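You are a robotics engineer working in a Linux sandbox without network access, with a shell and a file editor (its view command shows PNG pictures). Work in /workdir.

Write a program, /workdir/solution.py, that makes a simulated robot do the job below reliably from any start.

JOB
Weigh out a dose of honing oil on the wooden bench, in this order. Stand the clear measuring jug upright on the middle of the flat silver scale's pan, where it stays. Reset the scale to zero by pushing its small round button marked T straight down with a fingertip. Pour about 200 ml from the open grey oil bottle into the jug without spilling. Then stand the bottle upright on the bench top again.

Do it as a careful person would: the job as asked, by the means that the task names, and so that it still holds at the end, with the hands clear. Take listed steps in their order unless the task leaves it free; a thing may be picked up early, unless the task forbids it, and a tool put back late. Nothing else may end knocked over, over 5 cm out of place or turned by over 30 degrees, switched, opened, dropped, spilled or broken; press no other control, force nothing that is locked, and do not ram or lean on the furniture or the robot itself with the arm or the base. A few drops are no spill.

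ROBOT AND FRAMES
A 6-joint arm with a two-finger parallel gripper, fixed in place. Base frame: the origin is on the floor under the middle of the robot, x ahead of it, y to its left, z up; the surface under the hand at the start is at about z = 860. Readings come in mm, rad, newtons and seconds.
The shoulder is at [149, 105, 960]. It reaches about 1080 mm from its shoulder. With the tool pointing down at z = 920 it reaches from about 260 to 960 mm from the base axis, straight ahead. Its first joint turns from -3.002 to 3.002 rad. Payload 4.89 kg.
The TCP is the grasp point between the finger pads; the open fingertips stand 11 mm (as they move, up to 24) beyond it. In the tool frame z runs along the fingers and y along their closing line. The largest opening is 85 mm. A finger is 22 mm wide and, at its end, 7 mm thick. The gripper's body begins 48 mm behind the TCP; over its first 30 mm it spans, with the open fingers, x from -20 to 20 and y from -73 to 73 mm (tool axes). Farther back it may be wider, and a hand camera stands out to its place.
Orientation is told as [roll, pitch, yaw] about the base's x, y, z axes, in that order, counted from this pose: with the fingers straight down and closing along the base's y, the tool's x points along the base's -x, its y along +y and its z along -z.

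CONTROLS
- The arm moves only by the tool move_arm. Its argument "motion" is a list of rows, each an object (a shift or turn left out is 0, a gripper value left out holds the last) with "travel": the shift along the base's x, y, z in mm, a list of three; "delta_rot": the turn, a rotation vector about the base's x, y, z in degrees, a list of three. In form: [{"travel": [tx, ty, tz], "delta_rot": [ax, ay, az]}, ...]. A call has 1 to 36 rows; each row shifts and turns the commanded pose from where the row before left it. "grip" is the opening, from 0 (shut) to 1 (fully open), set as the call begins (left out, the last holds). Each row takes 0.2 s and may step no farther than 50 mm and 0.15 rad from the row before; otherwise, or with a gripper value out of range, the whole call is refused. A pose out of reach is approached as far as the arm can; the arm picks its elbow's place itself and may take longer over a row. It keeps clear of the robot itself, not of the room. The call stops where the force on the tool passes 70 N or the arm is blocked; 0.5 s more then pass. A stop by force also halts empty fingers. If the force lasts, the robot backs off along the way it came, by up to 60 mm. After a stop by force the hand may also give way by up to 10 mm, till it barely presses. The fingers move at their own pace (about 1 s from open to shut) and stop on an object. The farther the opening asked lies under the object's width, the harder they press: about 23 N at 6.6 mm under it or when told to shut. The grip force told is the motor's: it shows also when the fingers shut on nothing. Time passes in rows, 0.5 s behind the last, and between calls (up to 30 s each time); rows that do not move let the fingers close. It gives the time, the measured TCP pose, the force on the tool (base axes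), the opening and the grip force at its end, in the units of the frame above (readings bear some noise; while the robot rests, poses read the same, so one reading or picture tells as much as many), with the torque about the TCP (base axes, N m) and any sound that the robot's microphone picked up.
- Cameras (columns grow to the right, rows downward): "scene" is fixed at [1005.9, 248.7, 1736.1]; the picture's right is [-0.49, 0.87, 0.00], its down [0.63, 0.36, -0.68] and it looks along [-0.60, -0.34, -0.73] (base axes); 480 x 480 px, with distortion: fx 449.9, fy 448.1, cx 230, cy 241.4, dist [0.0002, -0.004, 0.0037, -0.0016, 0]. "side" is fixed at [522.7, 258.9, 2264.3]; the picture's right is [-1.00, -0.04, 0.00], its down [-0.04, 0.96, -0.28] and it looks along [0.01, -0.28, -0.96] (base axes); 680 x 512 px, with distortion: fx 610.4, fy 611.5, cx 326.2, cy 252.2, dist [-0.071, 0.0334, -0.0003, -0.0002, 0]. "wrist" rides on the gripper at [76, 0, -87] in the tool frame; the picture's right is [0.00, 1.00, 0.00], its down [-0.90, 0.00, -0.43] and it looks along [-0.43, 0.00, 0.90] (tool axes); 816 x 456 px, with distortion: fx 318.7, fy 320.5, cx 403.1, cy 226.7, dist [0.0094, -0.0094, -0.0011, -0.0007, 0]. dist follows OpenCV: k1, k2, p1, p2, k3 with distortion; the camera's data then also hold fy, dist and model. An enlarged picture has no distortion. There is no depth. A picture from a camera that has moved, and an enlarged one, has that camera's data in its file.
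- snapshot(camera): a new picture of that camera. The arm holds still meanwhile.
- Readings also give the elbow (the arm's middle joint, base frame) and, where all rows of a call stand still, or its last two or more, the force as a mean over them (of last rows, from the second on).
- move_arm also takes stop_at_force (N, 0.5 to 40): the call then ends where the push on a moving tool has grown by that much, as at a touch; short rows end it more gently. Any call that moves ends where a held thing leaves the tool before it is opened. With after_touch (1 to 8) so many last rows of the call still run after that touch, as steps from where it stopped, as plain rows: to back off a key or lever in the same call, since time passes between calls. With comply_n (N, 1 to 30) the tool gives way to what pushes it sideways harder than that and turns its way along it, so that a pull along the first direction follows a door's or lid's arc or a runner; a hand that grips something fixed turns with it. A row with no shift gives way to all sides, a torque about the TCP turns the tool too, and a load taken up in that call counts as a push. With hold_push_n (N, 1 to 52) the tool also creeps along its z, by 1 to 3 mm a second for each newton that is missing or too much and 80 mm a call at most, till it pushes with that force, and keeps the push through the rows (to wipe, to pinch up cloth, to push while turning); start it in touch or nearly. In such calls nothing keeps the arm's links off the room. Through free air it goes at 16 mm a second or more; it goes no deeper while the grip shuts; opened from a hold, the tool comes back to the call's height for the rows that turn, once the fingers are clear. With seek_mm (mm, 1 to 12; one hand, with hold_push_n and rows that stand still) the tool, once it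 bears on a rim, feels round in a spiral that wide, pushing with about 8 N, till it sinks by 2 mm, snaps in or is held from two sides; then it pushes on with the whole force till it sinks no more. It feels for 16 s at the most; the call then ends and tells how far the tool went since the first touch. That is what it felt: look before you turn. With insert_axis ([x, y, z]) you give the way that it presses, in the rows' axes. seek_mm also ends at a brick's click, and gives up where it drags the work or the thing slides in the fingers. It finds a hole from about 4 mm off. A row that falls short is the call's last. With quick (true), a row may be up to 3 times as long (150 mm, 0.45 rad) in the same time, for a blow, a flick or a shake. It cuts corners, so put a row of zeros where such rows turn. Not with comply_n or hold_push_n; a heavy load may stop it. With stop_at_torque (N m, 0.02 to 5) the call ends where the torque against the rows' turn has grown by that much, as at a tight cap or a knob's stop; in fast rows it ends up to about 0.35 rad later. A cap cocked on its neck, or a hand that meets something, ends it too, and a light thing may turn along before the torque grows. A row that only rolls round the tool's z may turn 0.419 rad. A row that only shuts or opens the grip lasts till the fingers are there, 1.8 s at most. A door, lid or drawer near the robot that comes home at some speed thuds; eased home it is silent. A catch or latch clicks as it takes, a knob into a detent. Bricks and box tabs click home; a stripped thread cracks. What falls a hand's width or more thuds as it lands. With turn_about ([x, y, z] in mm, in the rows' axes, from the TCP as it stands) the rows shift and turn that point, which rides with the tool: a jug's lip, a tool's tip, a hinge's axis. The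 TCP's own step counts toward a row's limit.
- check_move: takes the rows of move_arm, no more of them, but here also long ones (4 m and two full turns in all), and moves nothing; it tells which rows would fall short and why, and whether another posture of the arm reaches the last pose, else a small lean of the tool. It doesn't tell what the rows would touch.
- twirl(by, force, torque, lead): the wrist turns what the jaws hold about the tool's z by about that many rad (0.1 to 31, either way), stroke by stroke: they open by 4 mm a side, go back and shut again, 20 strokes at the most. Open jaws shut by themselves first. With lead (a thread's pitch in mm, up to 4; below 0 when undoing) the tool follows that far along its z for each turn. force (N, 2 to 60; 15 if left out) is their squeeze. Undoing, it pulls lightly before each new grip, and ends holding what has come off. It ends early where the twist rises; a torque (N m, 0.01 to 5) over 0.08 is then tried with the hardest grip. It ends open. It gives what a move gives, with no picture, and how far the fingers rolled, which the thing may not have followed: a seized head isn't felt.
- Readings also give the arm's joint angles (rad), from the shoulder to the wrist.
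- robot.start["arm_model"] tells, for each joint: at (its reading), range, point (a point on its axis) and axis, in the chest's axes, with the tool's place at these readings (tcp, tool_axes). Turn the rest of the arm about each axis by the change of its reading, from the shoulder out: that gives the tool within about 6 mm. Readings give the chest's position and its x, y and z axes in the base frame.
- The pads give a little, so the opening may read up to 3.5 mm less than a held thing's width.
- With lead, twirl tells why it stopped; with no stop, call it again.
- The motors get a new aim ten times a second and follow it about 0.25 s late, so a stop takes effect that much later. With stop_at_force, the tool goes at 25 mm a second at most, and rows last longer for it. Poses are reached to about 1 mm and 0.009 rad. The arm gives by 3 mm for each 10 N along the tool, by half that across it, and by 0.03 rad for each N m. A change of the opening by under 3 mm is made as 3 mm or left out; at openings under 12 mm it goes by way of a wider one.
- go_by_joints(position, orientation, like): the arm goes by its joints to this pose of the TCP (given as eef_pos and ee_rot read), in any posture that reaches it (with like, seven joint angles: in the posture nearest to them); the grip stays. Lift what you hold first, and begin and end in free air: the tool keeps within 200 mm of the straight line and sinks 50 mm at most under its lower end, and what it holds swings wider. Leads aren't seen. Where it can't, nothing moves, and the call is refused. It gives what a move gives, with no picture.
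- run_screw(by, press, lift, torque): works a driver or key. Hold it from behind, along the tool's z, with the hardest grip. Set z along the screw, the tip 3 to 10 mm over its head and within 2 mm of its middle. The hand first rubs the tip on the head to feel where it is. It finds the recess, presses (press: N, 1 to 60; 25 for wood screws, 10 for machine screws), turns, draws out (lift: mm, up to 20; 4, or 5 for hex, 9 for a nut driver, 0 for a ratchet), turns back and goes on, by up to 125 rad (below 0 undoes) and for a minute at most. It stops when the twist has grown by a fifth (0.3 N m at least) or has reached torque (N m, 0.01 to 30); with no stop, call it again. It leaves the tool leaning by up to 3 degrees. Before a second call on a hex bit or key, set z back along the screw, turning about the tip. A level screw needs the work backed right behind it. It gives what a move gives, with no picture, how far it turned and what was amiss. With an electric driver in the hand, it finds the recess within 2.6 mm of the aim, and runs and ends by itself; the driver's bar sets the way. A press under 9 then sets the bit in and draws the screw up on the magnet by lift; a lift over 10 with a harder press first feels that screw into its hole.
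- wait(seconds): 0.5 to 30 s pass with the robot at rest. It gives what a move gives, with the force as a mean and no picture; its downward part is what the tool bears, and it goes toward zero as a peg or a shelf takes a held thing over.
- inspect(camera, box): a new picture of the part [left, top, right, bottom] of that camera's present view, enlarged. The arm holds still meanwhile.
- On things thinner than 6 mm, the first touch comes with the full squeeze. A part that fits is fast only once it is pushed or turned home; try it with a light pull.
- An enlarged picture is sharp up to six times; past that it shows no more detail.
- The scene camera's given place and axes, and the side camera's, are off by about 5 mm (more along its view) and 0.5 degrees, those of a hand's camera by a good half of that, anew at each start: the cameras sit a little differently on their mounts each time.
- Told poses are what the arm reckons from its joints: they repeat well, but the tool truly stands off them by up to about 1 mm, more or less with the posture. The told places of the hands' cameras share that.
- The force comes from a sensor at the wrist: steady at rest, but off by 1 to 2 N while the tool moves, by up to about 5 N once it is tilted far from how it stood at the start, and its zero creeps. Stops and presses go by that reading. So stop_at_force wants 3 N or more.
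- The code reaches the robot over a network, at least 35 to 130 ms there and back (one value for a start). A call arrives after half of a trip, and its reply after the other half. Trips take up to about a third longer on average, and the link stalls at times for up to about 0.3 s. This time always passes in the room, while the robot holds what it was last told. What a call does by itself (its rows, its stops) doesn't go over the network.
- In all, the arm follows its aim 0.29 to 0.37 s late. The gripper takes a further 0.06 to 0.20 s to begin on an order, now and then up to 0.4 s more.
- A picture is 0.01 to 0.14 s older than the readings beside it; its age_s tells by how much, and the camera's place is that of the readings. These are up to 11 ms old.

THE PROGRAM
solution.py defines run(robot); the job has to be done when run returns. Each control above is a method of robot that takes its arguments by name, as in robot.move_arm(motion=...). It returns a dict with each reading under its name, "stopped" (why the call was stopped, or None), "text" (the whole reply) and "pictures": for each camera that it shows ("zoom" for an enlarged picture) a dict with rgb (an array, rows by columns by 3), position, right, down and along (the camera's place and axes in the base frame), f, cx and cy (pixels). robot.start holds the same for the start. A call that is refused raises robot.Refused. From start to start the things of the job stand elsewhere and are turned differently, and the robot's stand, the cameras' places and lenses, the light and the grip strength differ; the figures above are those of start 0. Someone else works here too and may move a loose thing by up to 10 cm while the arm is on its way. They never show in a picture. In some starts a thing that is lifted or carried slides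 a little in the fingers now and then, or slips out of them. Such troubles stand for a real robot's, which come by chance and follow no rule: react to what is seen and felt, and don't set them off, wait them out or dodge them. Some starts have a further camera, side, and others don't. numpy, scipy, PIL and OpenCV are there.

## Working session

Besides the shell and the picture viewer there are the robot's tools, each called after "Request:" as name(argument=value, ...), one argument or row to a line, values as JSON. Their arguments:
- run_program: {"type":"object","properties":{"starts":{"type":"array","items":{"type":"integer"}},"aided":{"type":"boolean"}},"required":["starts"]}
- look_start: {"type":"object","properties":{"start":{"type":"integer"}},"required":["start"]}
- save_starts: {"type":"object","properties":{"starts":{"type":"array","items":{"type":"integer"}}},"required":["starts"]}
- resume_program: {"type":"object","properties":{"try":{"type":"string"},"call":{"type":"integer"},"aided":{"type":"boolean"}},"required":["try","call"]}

Start 0 reads:
time_s: 0.0
eef_pos: [439.5, -145.0, 1287.2]
ee_rot: [0.002, -0.002, 0.002]
wrist_force: [0.0, 0.0, 0.0]
moment: [0.0, 0.0, 0.0]
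finger_gap: 85.1
finger_force: 0.0
joint angles: [-0.703, -0.185, 0.0, 1.358, 1.173, 1.569, -0.703]
elbow: [5.0, 56.2, 1378.0]
chest position: [-0.0, 0.1, 960.0]
chest axes: [[1.0, 0.0004, 0.0], [-0.0004, 1.0, 0.0], [0.0, 0.0, 1.0]]
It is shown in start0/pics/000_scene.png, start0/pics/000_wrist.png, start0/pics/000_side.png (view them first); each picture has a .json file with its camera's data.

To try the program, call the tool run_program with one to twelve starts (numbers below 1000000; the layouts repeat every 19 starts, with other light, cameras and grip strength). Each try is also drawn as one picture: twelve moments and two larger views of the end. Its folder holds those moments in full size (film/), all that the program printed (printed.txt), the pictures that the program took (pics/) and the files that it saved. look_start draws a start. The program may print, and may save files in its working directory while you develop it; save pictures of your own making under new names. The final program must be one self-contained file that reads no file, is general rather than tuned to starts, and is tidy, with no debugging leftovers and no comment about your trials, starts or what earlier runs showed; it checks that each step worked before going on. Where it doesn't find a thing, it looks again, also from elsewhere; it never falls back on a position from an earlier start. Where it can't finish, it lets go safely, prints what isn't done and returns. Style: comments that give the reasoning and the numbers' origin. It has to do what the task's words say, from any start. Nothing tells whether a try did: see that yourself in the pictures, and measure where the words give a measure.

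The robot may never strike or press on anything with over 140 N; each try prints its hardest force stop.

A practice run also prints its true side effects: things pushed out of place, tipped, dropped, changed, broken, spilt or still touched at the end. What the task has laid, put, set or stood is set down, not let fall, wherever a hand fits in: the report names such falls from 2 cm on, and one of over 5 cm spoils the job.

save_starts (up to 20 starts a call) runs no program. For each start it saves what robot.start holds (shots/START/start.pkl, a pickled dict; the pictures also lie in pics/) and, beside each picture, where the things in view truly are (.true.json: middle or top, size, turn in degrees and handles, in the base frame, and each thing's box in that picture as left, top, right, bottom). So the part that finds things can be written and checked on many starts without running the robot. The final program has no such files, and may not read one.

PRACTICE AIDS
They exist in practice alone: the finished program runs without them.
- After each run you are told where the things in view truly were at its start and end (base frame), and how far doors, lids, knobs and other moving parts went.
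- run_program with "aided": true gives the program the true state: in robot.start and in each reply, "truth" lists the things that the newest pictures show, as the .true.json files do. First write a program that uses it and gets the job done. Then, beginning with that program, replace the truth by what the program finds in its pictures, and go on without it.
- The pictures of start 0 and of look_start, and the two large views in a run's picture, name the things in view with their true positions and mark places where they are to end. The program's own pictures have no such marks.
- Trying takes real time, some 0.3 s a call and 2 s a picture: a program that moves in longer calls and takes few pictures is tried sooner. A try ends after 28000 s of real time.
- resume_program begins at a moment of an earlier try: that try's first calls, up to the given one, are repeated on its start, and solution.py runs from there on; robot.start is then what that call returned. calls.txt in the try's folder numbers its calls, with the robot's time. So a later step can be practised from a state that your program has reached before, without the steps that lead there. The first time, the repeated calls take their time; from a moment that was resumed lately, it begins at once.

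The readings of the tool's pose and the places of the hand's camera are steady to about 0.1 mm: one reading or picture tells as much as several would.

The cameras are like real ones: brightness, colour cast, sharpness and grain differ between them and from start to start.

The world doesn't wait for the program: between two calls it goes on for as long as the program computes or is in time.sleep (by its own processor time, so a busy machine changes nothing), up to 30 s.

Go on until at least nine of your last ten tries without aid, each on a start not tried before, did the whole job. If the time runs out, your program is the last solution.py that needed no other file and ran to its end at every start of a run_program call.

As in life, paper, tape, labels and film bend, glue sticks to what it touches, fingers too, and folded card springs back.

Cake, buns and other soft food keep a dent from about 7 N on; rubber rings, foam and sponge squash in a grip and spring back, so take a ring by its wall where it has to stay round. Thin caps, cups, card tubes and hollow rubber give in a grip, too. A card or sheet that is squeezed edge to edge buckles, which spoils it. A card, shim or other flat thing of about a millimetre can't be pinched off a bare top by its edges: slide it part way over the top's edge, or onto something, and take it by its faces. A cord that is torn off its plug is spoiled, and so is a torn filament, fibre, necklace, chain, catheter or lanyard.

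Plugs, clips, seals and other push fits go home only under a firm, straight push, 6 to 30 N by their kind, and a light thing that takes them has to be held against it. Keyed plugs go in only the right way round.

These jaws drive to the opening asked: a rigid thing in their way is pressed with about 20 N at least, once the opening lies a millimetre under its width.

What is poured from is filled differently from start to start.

```bash
cd /workdir; ls -laR . | head -50; for f in start0/pics/*.json; do echo $f; cat $f; echo; done; nproc; free -g; python3 -c "import cv2, scipy, numpy; print(cv2.__version__, scipy.__version__, numpy.__version__)"; pip list 2>/dev/null
```

```text
.:
total 16
drwxr-xr-x  4 agent agent 4096 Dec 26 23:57 .
drwxr-xr-x 22 root  root  4096 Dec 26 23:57 ..
drwxr-xr-x  2 agent agent 4096 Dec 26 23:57 pics
drwxr-xr-x  3 agent agent 4096 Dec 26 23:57 start0

./pics:
total 8
drwxr-xr-x 2 agent agent 4096 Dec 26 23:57 .
drwxr-xr-x 4 agent agent 4096 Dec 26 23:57 ..

./start0:
total 12
drwxr-xr-x 3 agent agent 4096 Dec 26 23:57 .
drwxr-xr-x 4 agent agent 4096 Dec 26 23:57 ..
drwxr-xr-x 2 agent agent 4096 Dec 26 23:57 pics

./start0/pics:
total 1248
drwxr-xr-x 2 agent agent   4096 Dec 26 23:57 .
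drwxr-xr-x 3 agent agent   4096 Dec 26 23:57 ..
-rw-r--r-- 1 agent agent    274 Jan  1  1970 000_scene.json
-rw-r--r-- 1 agent agent 380399 Jan  1  1970 000_scene.png
-rw-r--r-- 1 agent agent    275 Jan  1  1970 000_side.json
-rw-r--r-- 1 agent agent 428409 Jan  1  1970 000_side.png
-rw-r--r-- 1 agent agent    273 Jan  1  1970 000_wrist.json
-rw-r--r-- 1 agent agent 446298 Jan  1  1970 000_wrist.png
start0/pics/000_scene.json
{"position": [1005.9, 248.7, 1736.1], "right": [-0.4947, 0.8691, 0.0], "down": [0.6334, 0.3605, -0.6847], "along": [-0.5951, -0.3387, -0.7288], "f": 449.9, "cx": 230.0, "cy": 241.4, "fy": 448.1, "dist": [0.0002, -0.004, 0.0037, -0.0016, 0], "model": "radial", "age_s": 0.11}
start0/pics/000_side.json
{"position": [522.7, 258.9, 2264.3], "right": [-0.9992, -0.0404, 0.0], "down": [-0.0387, 0.9584, -0.283], "along": [0.0114, -0.2827, -0.9591], "f": 610.4, "cx": 326.2, "cy": 252.2, "fy": 611.5, "dist": [-0.071, 0.0334, -0.0003, -0.0002, 0], "model": "radial", "age_s": 0.109}
start0/pics/000_wrist.json
{"position": [363.3, -145.1, 1373.3], "right": [-0.0022, 1.0, 0.0012], "down": [0.9024, 0.0015, 0.4308], "along": [0.4308, 0.002, -0.9024], "f": 318.7, "cx": 403.1, "cy": 226.7, "fy": 320.5, "dist": [0.0094, -0.0094, -0.0011, -0.0007, 0], "model": "radial", "age_s": 0.104}
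2
               total        used        free      shared  buff/cache   available
Mem:               3           0           3           0           0           3
Swap:              0           0           0
4.12.0 1.16.1 2.3.5
```

View /workdir/start0/pics/000_scene.png

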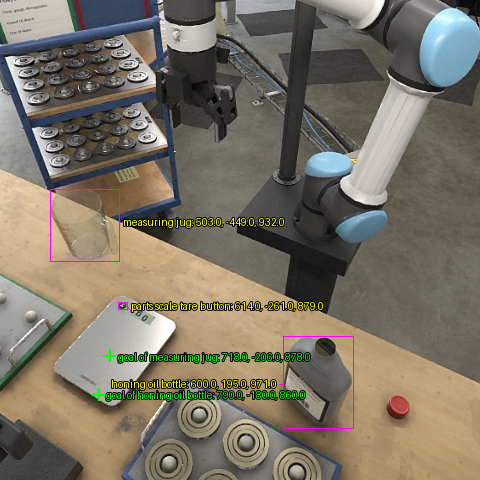

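View /workdir/start0/pics/000_wrist.png

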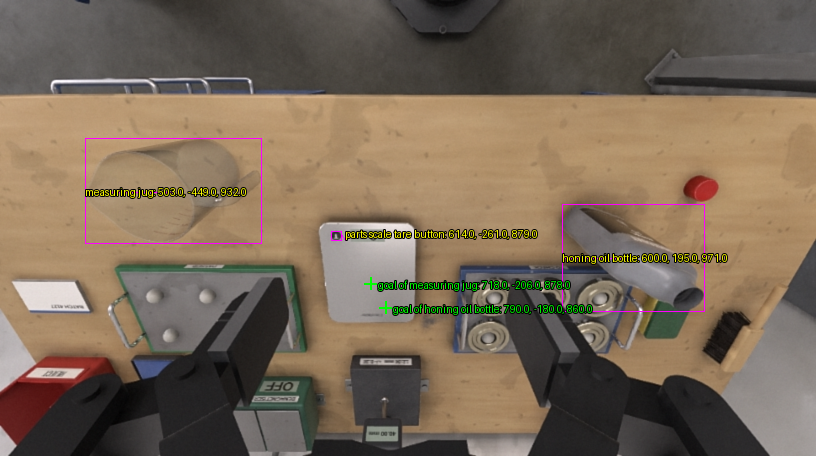

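View /workdir/start0/pics/000_side.png

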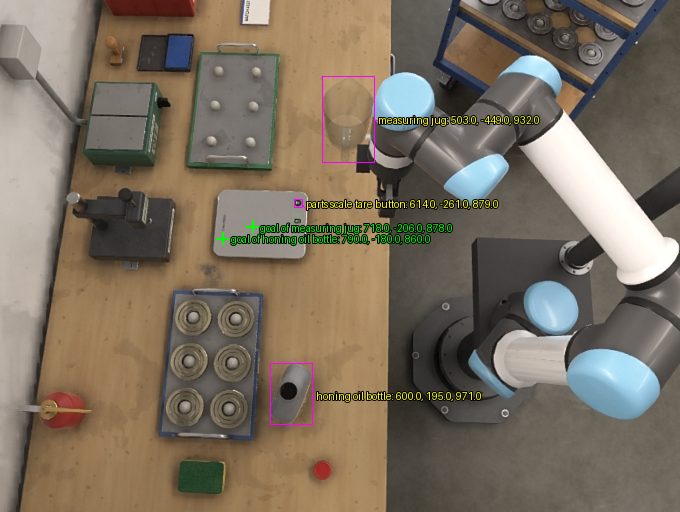

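Request:
save_starts(
  starts=[0,1,2,3,4,5,6,7,8,9,10,11,12,13,14,15,16,17,18],
)

```text
shots/0: start.pkl, pics/000_scene.true.json, pics/000_wrist.true.json, pics/000_side.true.json
shots/1: start.pkl, pics/000_scene.true.json, pics/000_wrist.true.json, pics/000_side.true.json
shots/2: start.pkl, pics/000_scene.true.json, pics/000_wrist.true.json, pics/000_side.true.json
shots/3: start.pkl, pics/000_scene.true.json, pics/000_wrist.true.json, pics/000_side.true.json
shots/4: start.pkl, pics/000_scene.true.json, pics/000_wrist.true.json, pics/000_side.true.json
shots/5: start.pkl, pics/000_scene.true.json, pics/000_wrist.true.json, pics/000_side.true.json
shots/6: start.pkl, pics/000_scene.true.json, pics/000_wrist.true.json, pics/000_side.true.json
shots/7: start.pkl, pics/000_scene.true.json, pics/000_wrist.true.json, pics/000_side.true.json
shots/8: start.pkl, pics/000_scene.true.json, pics/000_wrist.true.json, pics/000_side.true.json
shots/9: start.pkl, pics/000_scene.true.json, pics/000_wrist.true.json, pics/000_side.true.json
shots/10: start.pkl, pics/000_scene.true.json, pics/000_wrist.true.json, pics/000_side.true.json
shots/11: start.pkl, pics/000_scene.true.json, pics/000_wrist.true.json, pics/000_side.true.json
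shots/12: start.pkl, pics/000_scene.true.json, pics/000_wrist.true.json, pics/000_side.true.json
shots/13: start.pkl, pics/000_scene.true.json, pics/000_wrist.true.json, pics/000_side.true.json
shots/14: start.pkl, pics/000_scene.true.json, pics/000_wrist.true.json, pics/000_side.true.json
shots/15: start.pkl, pics/000_scene.true.json, pics/000_wrist.true.json, pics/000_side.true.json
shots/16: start.pkl, pics/000_scene.true.json, pics/000_wrist.true.json, pics/000_side.true.json
shots/17: start.pkl, pics/000_scene.true.json, pics/000_wrist.true.json, pics/000_side.true.json
shots/18: start.pkl, pics/000_scene.true.json, pics/000_wrist.true.json, pics/000_side.true.json
```

```bash
cd /workdir; cat > summ.py <<'E'
import pickle, json, sys, glob, os
for i in sorted(int(os.path.basename(d)) for d in glob.glob('shots/*')):
    s=pickle.load(open(f'shots/{i}/start.pkl','rb'))
    th={}
    for f in glob.glob(f'shots/{i}/pics/*.true.json'):
        for t in json.load(open(f))['things']: th[t['name']]=t
    print(i, s['eef_pos'], s['ee_rot'], s['joint angles'], s['chest position'], {c:p['rgb'].shape[:2] for c,p in s['pictures'].items()})
    for n,t in th.items():
        print('    ',n,{k:v for k,v in t.items() if k in('centre','top','size','yaw','handles','foot_top_z')})
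E
python3 summ.py
```

```text
0 [439.5, -145.0, 1287.2] [0.002, -0.002, 0.002] [-0.703, -0.185, 0.0, 1.358, 1.173, 1.569, -0.703] [-0.0, 0.1, 960.0] {'scene': (480, 480), 'wrist': (456, 816), 'side': (512, 680)}
     measuring jug {'centre': [503.0, -449.0, 932.0], 'size': [173.0, 120.0, 145.0], 'yaw': 89.0, 'foot_top_z': [860.0, 1005.0], 'handles': [[504.0, -369.0, 940.0]]}
     parts scale pan {'top': [718.0, -206.0, 878.0], 'size': [146.0, 140.0], 'yaw': -90.0}
     parts scale tare button {'centre': [614.0, -261.0, 879.0], 'handles': [[614.0, -261.0, 881.0]]}
     honing oil bottle {'centre': [600.0, 195.0, 971.0], 'size': [117.0, 58.0, 223.0], 'yaw': -109.0, 'foot_top_z': [860.0, 1083.0]}
     checking bench top {'top': [790.0, -180.0, 860.0], 'size': [1560.0, 760.0], 'yaw': 90.0}
1 [403.5, -249.9, 1265.1] [0.0, 0.001, 0.002] [-0.949, -0.159, 0.0, 1.398, 1.239, 1.573, -0.951] [-0.0, 0.1, 960.1] {'scene': (480, 480), 'wrist': (456, 816), 'side': (512, 680)}
     measuring jug {'centre': [449.0, -145.0, 932.0], 'size': [173.0, 120.0, 145.0], 'yaw': 98.0, 'foot_top_z': [860.0, 1005.0], 'handles': [[438.0, -66.0, 940.0]]}
     parts scale pan {'top': [704.0, -80.0, 878.0], 'size': [146.0, 140.0], 'yaw': -90.0}
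     parts scale tare button {'centre': [600.0, -135.0, 879.0], 'handles': [[600.0, -135.0, 881.0]]}
     honing oil bottle {'centre': [594.0, 124.0, 971.0], 'size': [117.0, 58.0, 223.0], 'yaw': -79.0, 'foot_top_z': [860.0, 1083.0]}
     checking bench top {'top': [740.0, -80.0, 860.0], 'size': [1560.0, 760.0], 'yaw': 90.0}
2 [359.4, -145.5, 1304.2] [0.0, 0.002, 0.002] [-0.867, -0.337, 0.0, 1.415, 1.079, 1.571, -0.867] [-0.0, -0.0, 960.0] {'scene': (480, 480), 'wrist': (456, 816), 'side': (512, 680)}
     measuring jug {'centre': [566.0, -470.0, 932.0], 'size': [173.0, 120.0, 145.0], 'yaw': -150.0, 'foot_top_z': [860.0, 1005.0], 'handles': [[496.0, -510.0, 940.0]]}
     parts scale pan {'top': [718.0, -83.0, 878.0], 'size': [146.0, 140.0], 'yaw': -90.0}
     parts scale tare button {'centre': [614.0, -138.0, 879.0], 'handles': [[614.0, -138.0, 881.0]]}
     honing oil bottle {'centre': [465.0, 197.0, 971.0], 'size': [117.0, 58.0, 223.0], 'yaw': 138.0, 'foot_top_z': [860.0, 1083.0]}
     checking bench top {'top': [790.0, -130.0, 860.0], 'size': [1560.0, 760.0], 'yaw': 90.0}
3 [436.3, 186.2, 1246.1] [0.0, -0.002, 0.0] [0.134, -0.185, 0.0, 1.471, 1.286, 1.571, 0.133] [0.1, 0.1, 960.0] {'scene': (480, 480), 'wrist': (456, 816), 'side': (512, 680)}
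     measuring jug {'centre': [529.0, -333.0, 932.0], 'size': [173.0, 120.0, 145.0], 'yaw': 141.0, 'foot_top_z': [860.0, 1005.0], 'handles': [[466.0, -282.0, 940.0]]}
     parts scale pan {'top': [810.0, -130.0, 878.0], 'size': [146.0, 140.0], 'yaw': -90.0}
     parts scale tare button {'centre': [706.0, -185.0, 879.0], 'handles': [[706.0, -185.0, 881.0]]}
     honing oil bottle {'centre': [679.0, 242.0, 971.0], 'size': [117.0, 58.0, 223.0], 'yaw': -32.0, 'foot_top_z': [860.0, 1083.0]}
     checking bench top {'top': [840.0, -130.0, 860.0], 'size': [1560.0, 760.0], 'yaw': 90.0}
4 [367.1, 126.0, 1315.8] [0.0, 0.0, 0.002] [-0.026, -0.326, 0.0, 1.375, 1.049, 1.571, -0.026] [0.1, 0.0, 960.2] {'scene': (480, 480), 'wrist': (456, 816), 'side': (512, 680)}
     measuring jug {'centre': [509.0, -403.0, 932.0], 'size': [173.0, 120.0, 145.0], 'yaw': 68.0, 'foot_top_z': [860.0, 1005.0], 'handles': [[539.0, -329.0, 940.0]]}
     parts scale pan {'top': [590.0, -180.0, 878.0], 'size': [146.0, 140.0], 'yaw': -90.0}
     parts scale tare button {'centre': [486.0, -235.0, 879.0], 'handles': [[486.0, -235.0, 881.0]]}
     honing oil bottle {'centre': [391.0, 8.0, 971.0], 'size': [117.0, 58.0, 223.0], 'yaw': -60.0, 'foot_top_z': [860.0, 1083.0]}
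     checking bench top {'top': [740.0, -180.0, 860.0], 'size': [1560.0, 760.0], 'yaw': 90.0}
5 [350.8, 166.5, 1309.9] [0.0, 0.0, 0.002] [0.108, -0.326, 0.0, 1.393, 1.066, 1.571, 0.106] [-0.1, 0.1, 960.1] {'scene': (480, 480), 'wrist': (456, 816), 'side': (512, 680)}
     measuring jug {'centre': [547.0, -496.0, 932.0], 'size': [173.0, 120.0, 145.0], 'yaw': 82.0, 'foot_top_z': [860.0, 1005.0], 'handles': [[558.0, -417.0, 940.0]]}
     parts scale pan {'top': [665.0, -130.0, 878.0], 'size': [146.0, 140.0], 'yaw': -90.0}
     parts scale tare button {'centre': [561.0, -185.0, 879.0], 'handles': [[561.0, -185.0, 881.0]]}
     honing oil bottle {'centre': [496.0, 298.0, 971.0], 'size': [117.0, 58.0, 223.0], 'yaw': -41.0, 'foot_top_z': [860.0, 1083.0]}
     checking bench top {'top': [790.0, -130.0, 860.0], 'size': [1560.0, 760.0], 'yaw': 90.0}
6 [189.3, -414.9, 1216.4] [0.0, 0.003, 0.001] [-1.581, -0.166, 0.0, 1.534, 1.367, 1.574, -1.581] [0.0, 0.0, 960.0] {'scene': (480, 480), 'wrist': (456, 816), 'side': (512, 680)}
     measuring jug {'centre': [473.0, -374.0, 932.0], 'size': [173.0, 120.0, 145.0], 'yaw': -13.0, 'foot_top_z': [860.0, 1005.0], 'handles': [[552.0, -393.0, 940.0]]}
     parts scale pan {'top': [718.0, -143.0, 878.0], 'size': [146.0, 140.0], 'yaw': -90.0}
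     parts scale tare button {'centre': [614.0, -198.0, 879.0], 'handles': [[614.0, -198.0, 881.0]]}
     honing oil bottle {'centre': [491.0, -127.0, 971.0], 'size': [117.0, 58.0, 223.0], 'yaw': 137.0, 'foot_top_z': [860.0, 1083.0]}
     checking bench top {'top': [790.0, -80.0, 860.0], 'size': [1560.0, 760.0], 'yaw': 90.0}
7 [387.5, -21.9, 1313.1] [0.001, 0.0, 0.002] [-0.489, -0.339, 0.0, 1.391, 1.052, 1.569, -0.489] [0.1, 0.3, 960.0] {'scene': (480, 480), 'wrist': (456, 816), 'side': (512, 680)}
     measuring jug {'centre': [448.0, -418.0, 932.0], 'size': [173.0, 120.0, 145.0], 'yaw': 80.0, 'foot_top_z': [860.0, 1005.0], 'handles': [[462.0, -338.0, 940.0]]}
     parts scale pan {'top': [791.0, -130.0, 878.0], 'size': [146.0, 140.0], 'yaw': -90.0}
     parts scale tare button {'centre': [687.0, -185.0, 879.0], 'handles': [[687.0, -185.0, 881.0]]}
     honing oil bottle {'centre': [678.0, 87.0, 971.0], 'size': [117.0, 58.0, 223.0], 'yaw': -109.0, 'foot_top_z': [860.0, 1083.0]}
     checking bench top {'top': [790.0, -130.0, 860.0], 'size': [1560.0, 760.0], 'yaw': 90.0}
8 [305.9, -238.5, 1300.5] [0.0, 0.0, 0.002] [-1.173, -0.319, 0.0, 1.415, 1.096, 1.571, -1.175] [-0.1, -0.1, 960.0] {'scene': (480, 480), 'wrist': (456, 816), 'side': (512, 680)}
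     measuring jug {'centre': [574.0, -373.0, 932.0], 'size': [173.0, 120.0, 145.0], 'yaw': -82.0, 'foot_top_z': [860.0, 1005.0], 'handles': [[585.0, -453.0, 940.0]]}
     parts scale pan {'top': [718.0, -174.0, 878.0], 'size': [146.0, 140.0], 'yaw': -90.0}
     parts scale tare button {'centre': [614.0, -229.0, 879.0], 'handles': [[614.0, -229.0, 881.0]]}
     honing oil bottle {'centre': [551.0, 98.0, 971.0], 'size': [117.0, 58.0, 223.0], 'yaw': 29.0, 'foot_top_z': [860.0, 1083.0]}
     checking bench top {'top': [790.0, -130.0, 860.0], 'size': [1560.0, 760.0], 'yaw': 90.0}
9 [198.4, -333.7, 1270.7] [0.0, 0.0, 0.0] [-1.559, -0.305, 0.0, 1.492, 1.185, 1.571, -1.559] [-0.1, -0.1, 960.0] {'scene': (480, 480), 'wrist': (456, 816), 'side': (512, 680)}
     measuring jug {'centre': [537.0, -431.0, 932.0], 'size': [173.0, 120.0, 145.0], 'yaw': -2.0, 'foot_top_z': [860.0, 1005.0], 'handles': [[617.0, -434.0, 940.0]]}
     parts scale pan {'top': [661.0, -130.0, 878.0], 'size': [146.0, 140.0], 'yaw': -90.0}
     parts scale tare button {'centre': [557.0, -185.0, 879.0], 'handles': [[557.0, -185.0, 881.0]]}
     honing oil bottle {'centre': [441.0, 70.0, 971.0], 'size': [117.0, 58.0, 223.0], 'yaw': 15.0, 'foot_top_z': [860.0, 1083.0]}
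     checking bench top {'top': [790.0, -130.0, 860.0], 'size': [1560.0, 760.0], 'yaw': 90.0}
10 [365.5, 130.5, 1343.7] [-0.002, 0.0, 0.0] [-0.01, -0.29, 0.0, 1.271, 0.979, 1.573, -0.01] [-0.1, 0.1, 959.8] {'scene': (480, 480), 'wrist': (456, 816), 'side': (512, 680)}
     measuring jug {'centre': [473.0, -414.0, 932.0], 'size': [173.0, 120.0, 145.0], 'yaw': 65.0, 'foot_top_z': [860.0, 1005.0], 'handles': [[507.0, -341.0, 940.0]]}
     parts scale pan {'top': [659.0, -130.0, 878.0], 'size': [146.0, 140.0], 'yaw': -90.0}
     parts scale tare button {'centre': [555.0, -185.0, 879.0], 'handles': [[555.0, -185.0, 881.0]]}
     honing oil bottle {'centre': [446.0, 173.0, 971.0], 'size': [117.0, 58.0, 223.0], 'yaw': -128.0, 'foot_top_z': [860.0, 1083.0]}
     checking bench top {'top': [790.0, -130.0, 860.0], 'size': [1560.0, 760.0], 'yaw': 90.0}
11 [387.1, 27.4, 1291.9] [0.0, 0.0, 0.0] [-0.337, -0.361, 0.0, 1.466, 1.105, 1.571, -0.337] [-0.1, -0.2, 960.0] {'scene': (480, 480), 'wrist': (456, 816), 'side': (512, 680)}
     measuring jug {'centre': [489.0, -581.0, 932.0], 'size': [173.0, 120.0, 145.0], 'yaw': -169.0, 'foot_top_z': [860.0, 1005.0], 'handles': [[410.0, -596.0, 940.0]]}
     parts scale pan {'top': [645.0, -180.0, 878.0], 'size': [146.0, 140.0], 'yaw': -90.0}
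     parts scale tare button {'centre': [541.0, -235.0, 879.0], 'handles': [[541.0, -235.0, 881.0]]}
     honing oil bottle {'centre': [528.0, 79.0, 971.0], 'size': [117.0, 58.0, 223.0], 'yaw': -88.0, 'foot_top_z': [860.0, 1083.0]}
     checking bench top {'top': [790.0, -180.0, 860.0], 'size': [1560.0, 760.0], 'yaw': 90.0}
12 [293.8, -372.1, 1324.4] [0.0, 0.0, 0.002] [-1.319, -0.066, 0.0, 1.154, 1.087, 1.571, -1.321] [-0.0, 0.0, 960.1] {'scene': (480, 480), 'wrist': (456, 816), 'side': (512, 680)}
     measuring jug {'centre': [526.0, -508.0, 932.0], 'size': [173.0, 120.0, 145.0], 'yaw': -154.0, 'foot_top_z': [860.0, 1005.0], 'handles': [[454.0, -543.0, 940.0]]}
     parts scale pan {'top': [768.0, -241.0, 878.0], 'size': [146.0, 140.0], 'yaw': -90.0}
     parts scale tare button {'centre': [664.0, -296.0, 879.0], 'handles': [[664.0, -296.0, 881.0]]}
     honing oil bottle {'centre': [605.0, -75.0, 971.0], 'size': [117.0, 58.0, 223.0], 'yaw': 170.0, 'foot_top_z': [860.0, 1083.0]}
     checking bench top {'top': [840.0, -180.0, 860.0], 'size': [1560.0, 760.0], 'yaw': 90.0}
13 [220.8, -419.4, 1237.1] [0.0, 0.0, 0.002] [-1.508, -0.12, 0.0, 1.442, 1.319, 1.571, -1.508] [0.1, 0.1, 959.9] {'scene': (480, 480), 'wrist': (456, 816), 'side': (512, 680)}
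     measuring jug {'centre': [455.0, -530.0, 932.0], 'size': [173.0, 120.0, 145.0], 'yaw': -67.0, 'foot_top_z': [860.0, 1005.0], 'handles': [[486.0, -605.0, 940.0]]}
     parts scale pan {'top': [792.0, -180.0, 878.0], 'size': [146.0, 140.0], 'yaw': -90.0}
     parts scale tare button {'centre': [688.0, -235.0, 879.0], 'handles': [[688.0, -235.0, 881.0]]}
     honing oil bottle {'centre': [633.0, 210.0, 971.0], 'size': [117.0, 58.0, 223.0], 'yaw': 80.0, 'foot_top_z': [860.0, 1083.0]}
     checking bench top {'top': [790.0, -180.0, 860.0], 'size': [1560.0, 760.0], 'yaw': 90.0}
14 [380.4, 76.3, 1339.2] [0.0, 0.0, 0.0] [-0.187, -0.304, 0.0, 1.292, 0.99, 1.571, -0.187] [0.2, 0.0, 960.1] {'scene': (480, 480), 'wrist': (456, 816), 'side': (512, 680)}
     measuring jug {'centre': [559.0, -133.0, 932.0], 'size': [173.0, 120.0, 145.0], 'yaw': 116.0, 'foot_top_z': [860.0, 1005.0], 'handles': [[523.0, -61.0, 940.0]]}
     parts scale pan {'top': [816.0, -130.0, 878.0], 'size': [146.0, 140.0], 'yaw': -90.0}
     parts scale tare button {'centre': [712.0, -185.0, 879.0], 'handles': [[712.0, -185.0, 881.0]]}
     honing oil bottle {'centre': [719.0, 96.0, 971.0], 'size': [117.0, 58.0, 223.0], 'yaw': 112.0, 'foot_top_z': [860.0, 1083.0]}
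     checking bench top {'top': [840.0, -130.0, 860.0], 'size': [1560.0, 760.0], 'yaw': 90.0}
15 [387.9, -6.4, 1313.1] [0.0, -0.002, 0.002] [-0.442, -0.339, 0.0, 1.391, 1.052, 1.569, -0.443] [-0.1, -0.1, 959.9] {'scene': (480, 480), 'wrist': (456, 816), 'side': (512, 680)}
     measuring jug {'centre': [501.0, -456.0, 932.0], 'size': [173.0, 120.0, 145.0], 'yaw': -128.0, 'foot_top_z': [860.0, 1005.0], 'handles': [[451.0, -519.0, 940.0]]}
     parts scale pan {'top': [743.0, -80.0, 878.0], 'size': [146.0, 140.0], 'yaw': -90.0}
     parts scale tare button {'centre': [639.0, -135.0, 879.0], 'handles': [[639.0, -135.0, 881.0]]}
     honing oil bottle {'centre': [391.0, 73.0, 971.0], 'size': [117.0, 58.0, 223.0], 'yaw': 70.0, 'foot_top_z': [860.0, 1083.0]}
     checking bench top {'top': [740.0, -80.0, 860.0], 'size': [1560.0, 760.0], 'yaw': 90.0}
16 [352.4, 162.5, 1345.0] [0.001, 0.002, 0.002] [0.093, -0.283, 0.0, 1.262, 0.977, 1.569, 0.091] [0.1, 0.2, 960.0] {'scene': (480, 480), 'wrist': (456, 816), 'side': (512, 680)}
     measuring jug {'centre': [564.0, -468.0, 932.0], 'size': [173.0, 120.0, 145.0], 'yaw': 80.0, 'foot_top_z': [860.0, 1005.0], 'handles': [[577.0, -389.0, 940.0]]}
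     parts scale pan {'top': [718.0, -133.0, 878.0], 'size': [146.0, 140.0], 'yaw': -90.0}
     parts scale tare button {'centre': [614.0, -188.0, 879.0], 'handles': [[614.0, -188.0, 881.0]]}
     honing oil bottle {'centre': [490.0, -45.0, 971.0], 'size': [117.0, 58.0, 223.0], 'yaw': -41.0, 'foot_top_z': [860.0, 1083.0]}
     checking bench top {'top': [790.0, -80.0, 860.0], 'size': [1560.0, 760.0], 'yaw': 90.0}
17 [380.5, -77.5, 1311.4] [0.0, -0.002, 0.0] [-0.656, -0.337, 0.0, 1.396, 1.059, 1.571, -0.656] [0.1, -0.1, 960.0] {'scene': (480, 480), 'wrist': (456, 816), 'side': (512, 680)}
     measuring jug {'centre': [557.0, -420.0, 932.0], 'size': [173.0, 120.0, 145.0], 'yaw': 60.0, 'foot_top_z': [860.0, 1005.0], 'handles': [[597.0, -350.0, 940.0]]}
     parts scale pan {'top': [707.0, -130.0, 878.0], 'size': [146.0, 140.0], 'yaw': -90.0}
     parts scale tare button {'centre': [603.0, -185.0, 879.0], 'handles': [[603.0, -185.0, 881.0]]}
     honing oil bottle {'centre': [563.0, 120.0, 971.0], 'size': [117.0, 58.0, 223.0], 'yaw': -92.0, 'foot_top_z': [860.0, 1083.0]}
     checking bench top {'top': [840.0, -130.0, 860.0], 'size': [1560.0, 760.0], 'yaw': 90.0}
18 [325.3, -345.0, 1319.8] [0.0, 0.0, 0.0] [-1.229, -0.084, 0.0, 1.182, 1.1, 1.571, -1.229] [-0.2, 0.2, 960.0] {'scene': (480, 480), 'wrist': (456, 816), 'side': (512, 680)}
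     measuring jug {'centre': [476.0, -480.0, 932.0], 'size': [173.0, 120.0, 145.0], 'yaw': 84.0, 'foot_top_z': [860.0, 1005.0], 'handles': [[485.0, -401.0, 940.0]]}
     parts scale pan {'top': [718.0, -178.0, 878.0], 'size': [146.0, 140.0], 'yaw': -90.0}
     parts scale tare button {'centre': [614.0, -233.0, 879.0], 'handles': [[614.0, -233.0, 881.0]]}
     honing oil bottle {'centre': [533.0, 110.0, 971.0], 'size': [117.0, 58.0, 223.0], 'yaw': -177.0, 'foot_top_z': [860.0, 1083.0]}
     checking bench top {'top': [790.0, -130.0, 860.0], 'size': [1560.0, 760.0], 'yaw': 90.0}
```

```bash
cd /workdir; mkdir -p v; cat > mont.py <<'E'
import cv2, numpy as np, sys
def mont(ims, cols, w=None):
    if w: ims=[cv2.resize(i,(w,int(i.shape[0]*w/i.shape[1])),interpolation=cv2.INTER_AREA) for i in ims]
    H=max(i.shape[0] for i in ims); W=max(i.shape[1] for i in ims)
    rows=(len(ims)+cols-1)//cols
    o=np.zeros((rows*H,cols*W,3),np.uint8)
    for k,i in enumerate(ims):
        if i.ndim==2: i=cv2.cvtColor(i,cv2.COLOR_GRAY2BGR)
        o[k//cols*H:k//cols*H+i.shape[0],k%cols*W:k%cols*W+i.shape[1]]=i
    return o
if __name__=='__main__':
    out=sys.argv[1]; cols=int(sys.argv[2]); w=int(sys.argv[3])
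    ims=[]
    for f in sys.argv[4:]:
        i=cv2.imread(f); cv2.putText(i,f[-34:],(3,14),0,0.5,(0,255,255),1); ims.append(i)
    cv2.imwrite(out,mont(ims,cols,w or None))
E
python3 mont.py v/a.png 2 0 shots/{1,2,3,4,5,6}/pics/000_wrist.png; python3 mont.py v/b.png 2 0 shots/{7,8,9,10,11,12}/pics/000_wrist.png;  python3 mont.py v/c.png 2 0 shots/{13,14,15,16,17,18}/pics/000_wrist.png; python3 mont.py v/d.png 4 0 shots/{0,1,2,3,4,5,6,7,8,9,10,11}/pics/000_scene.png
```

```text
(no output)
```

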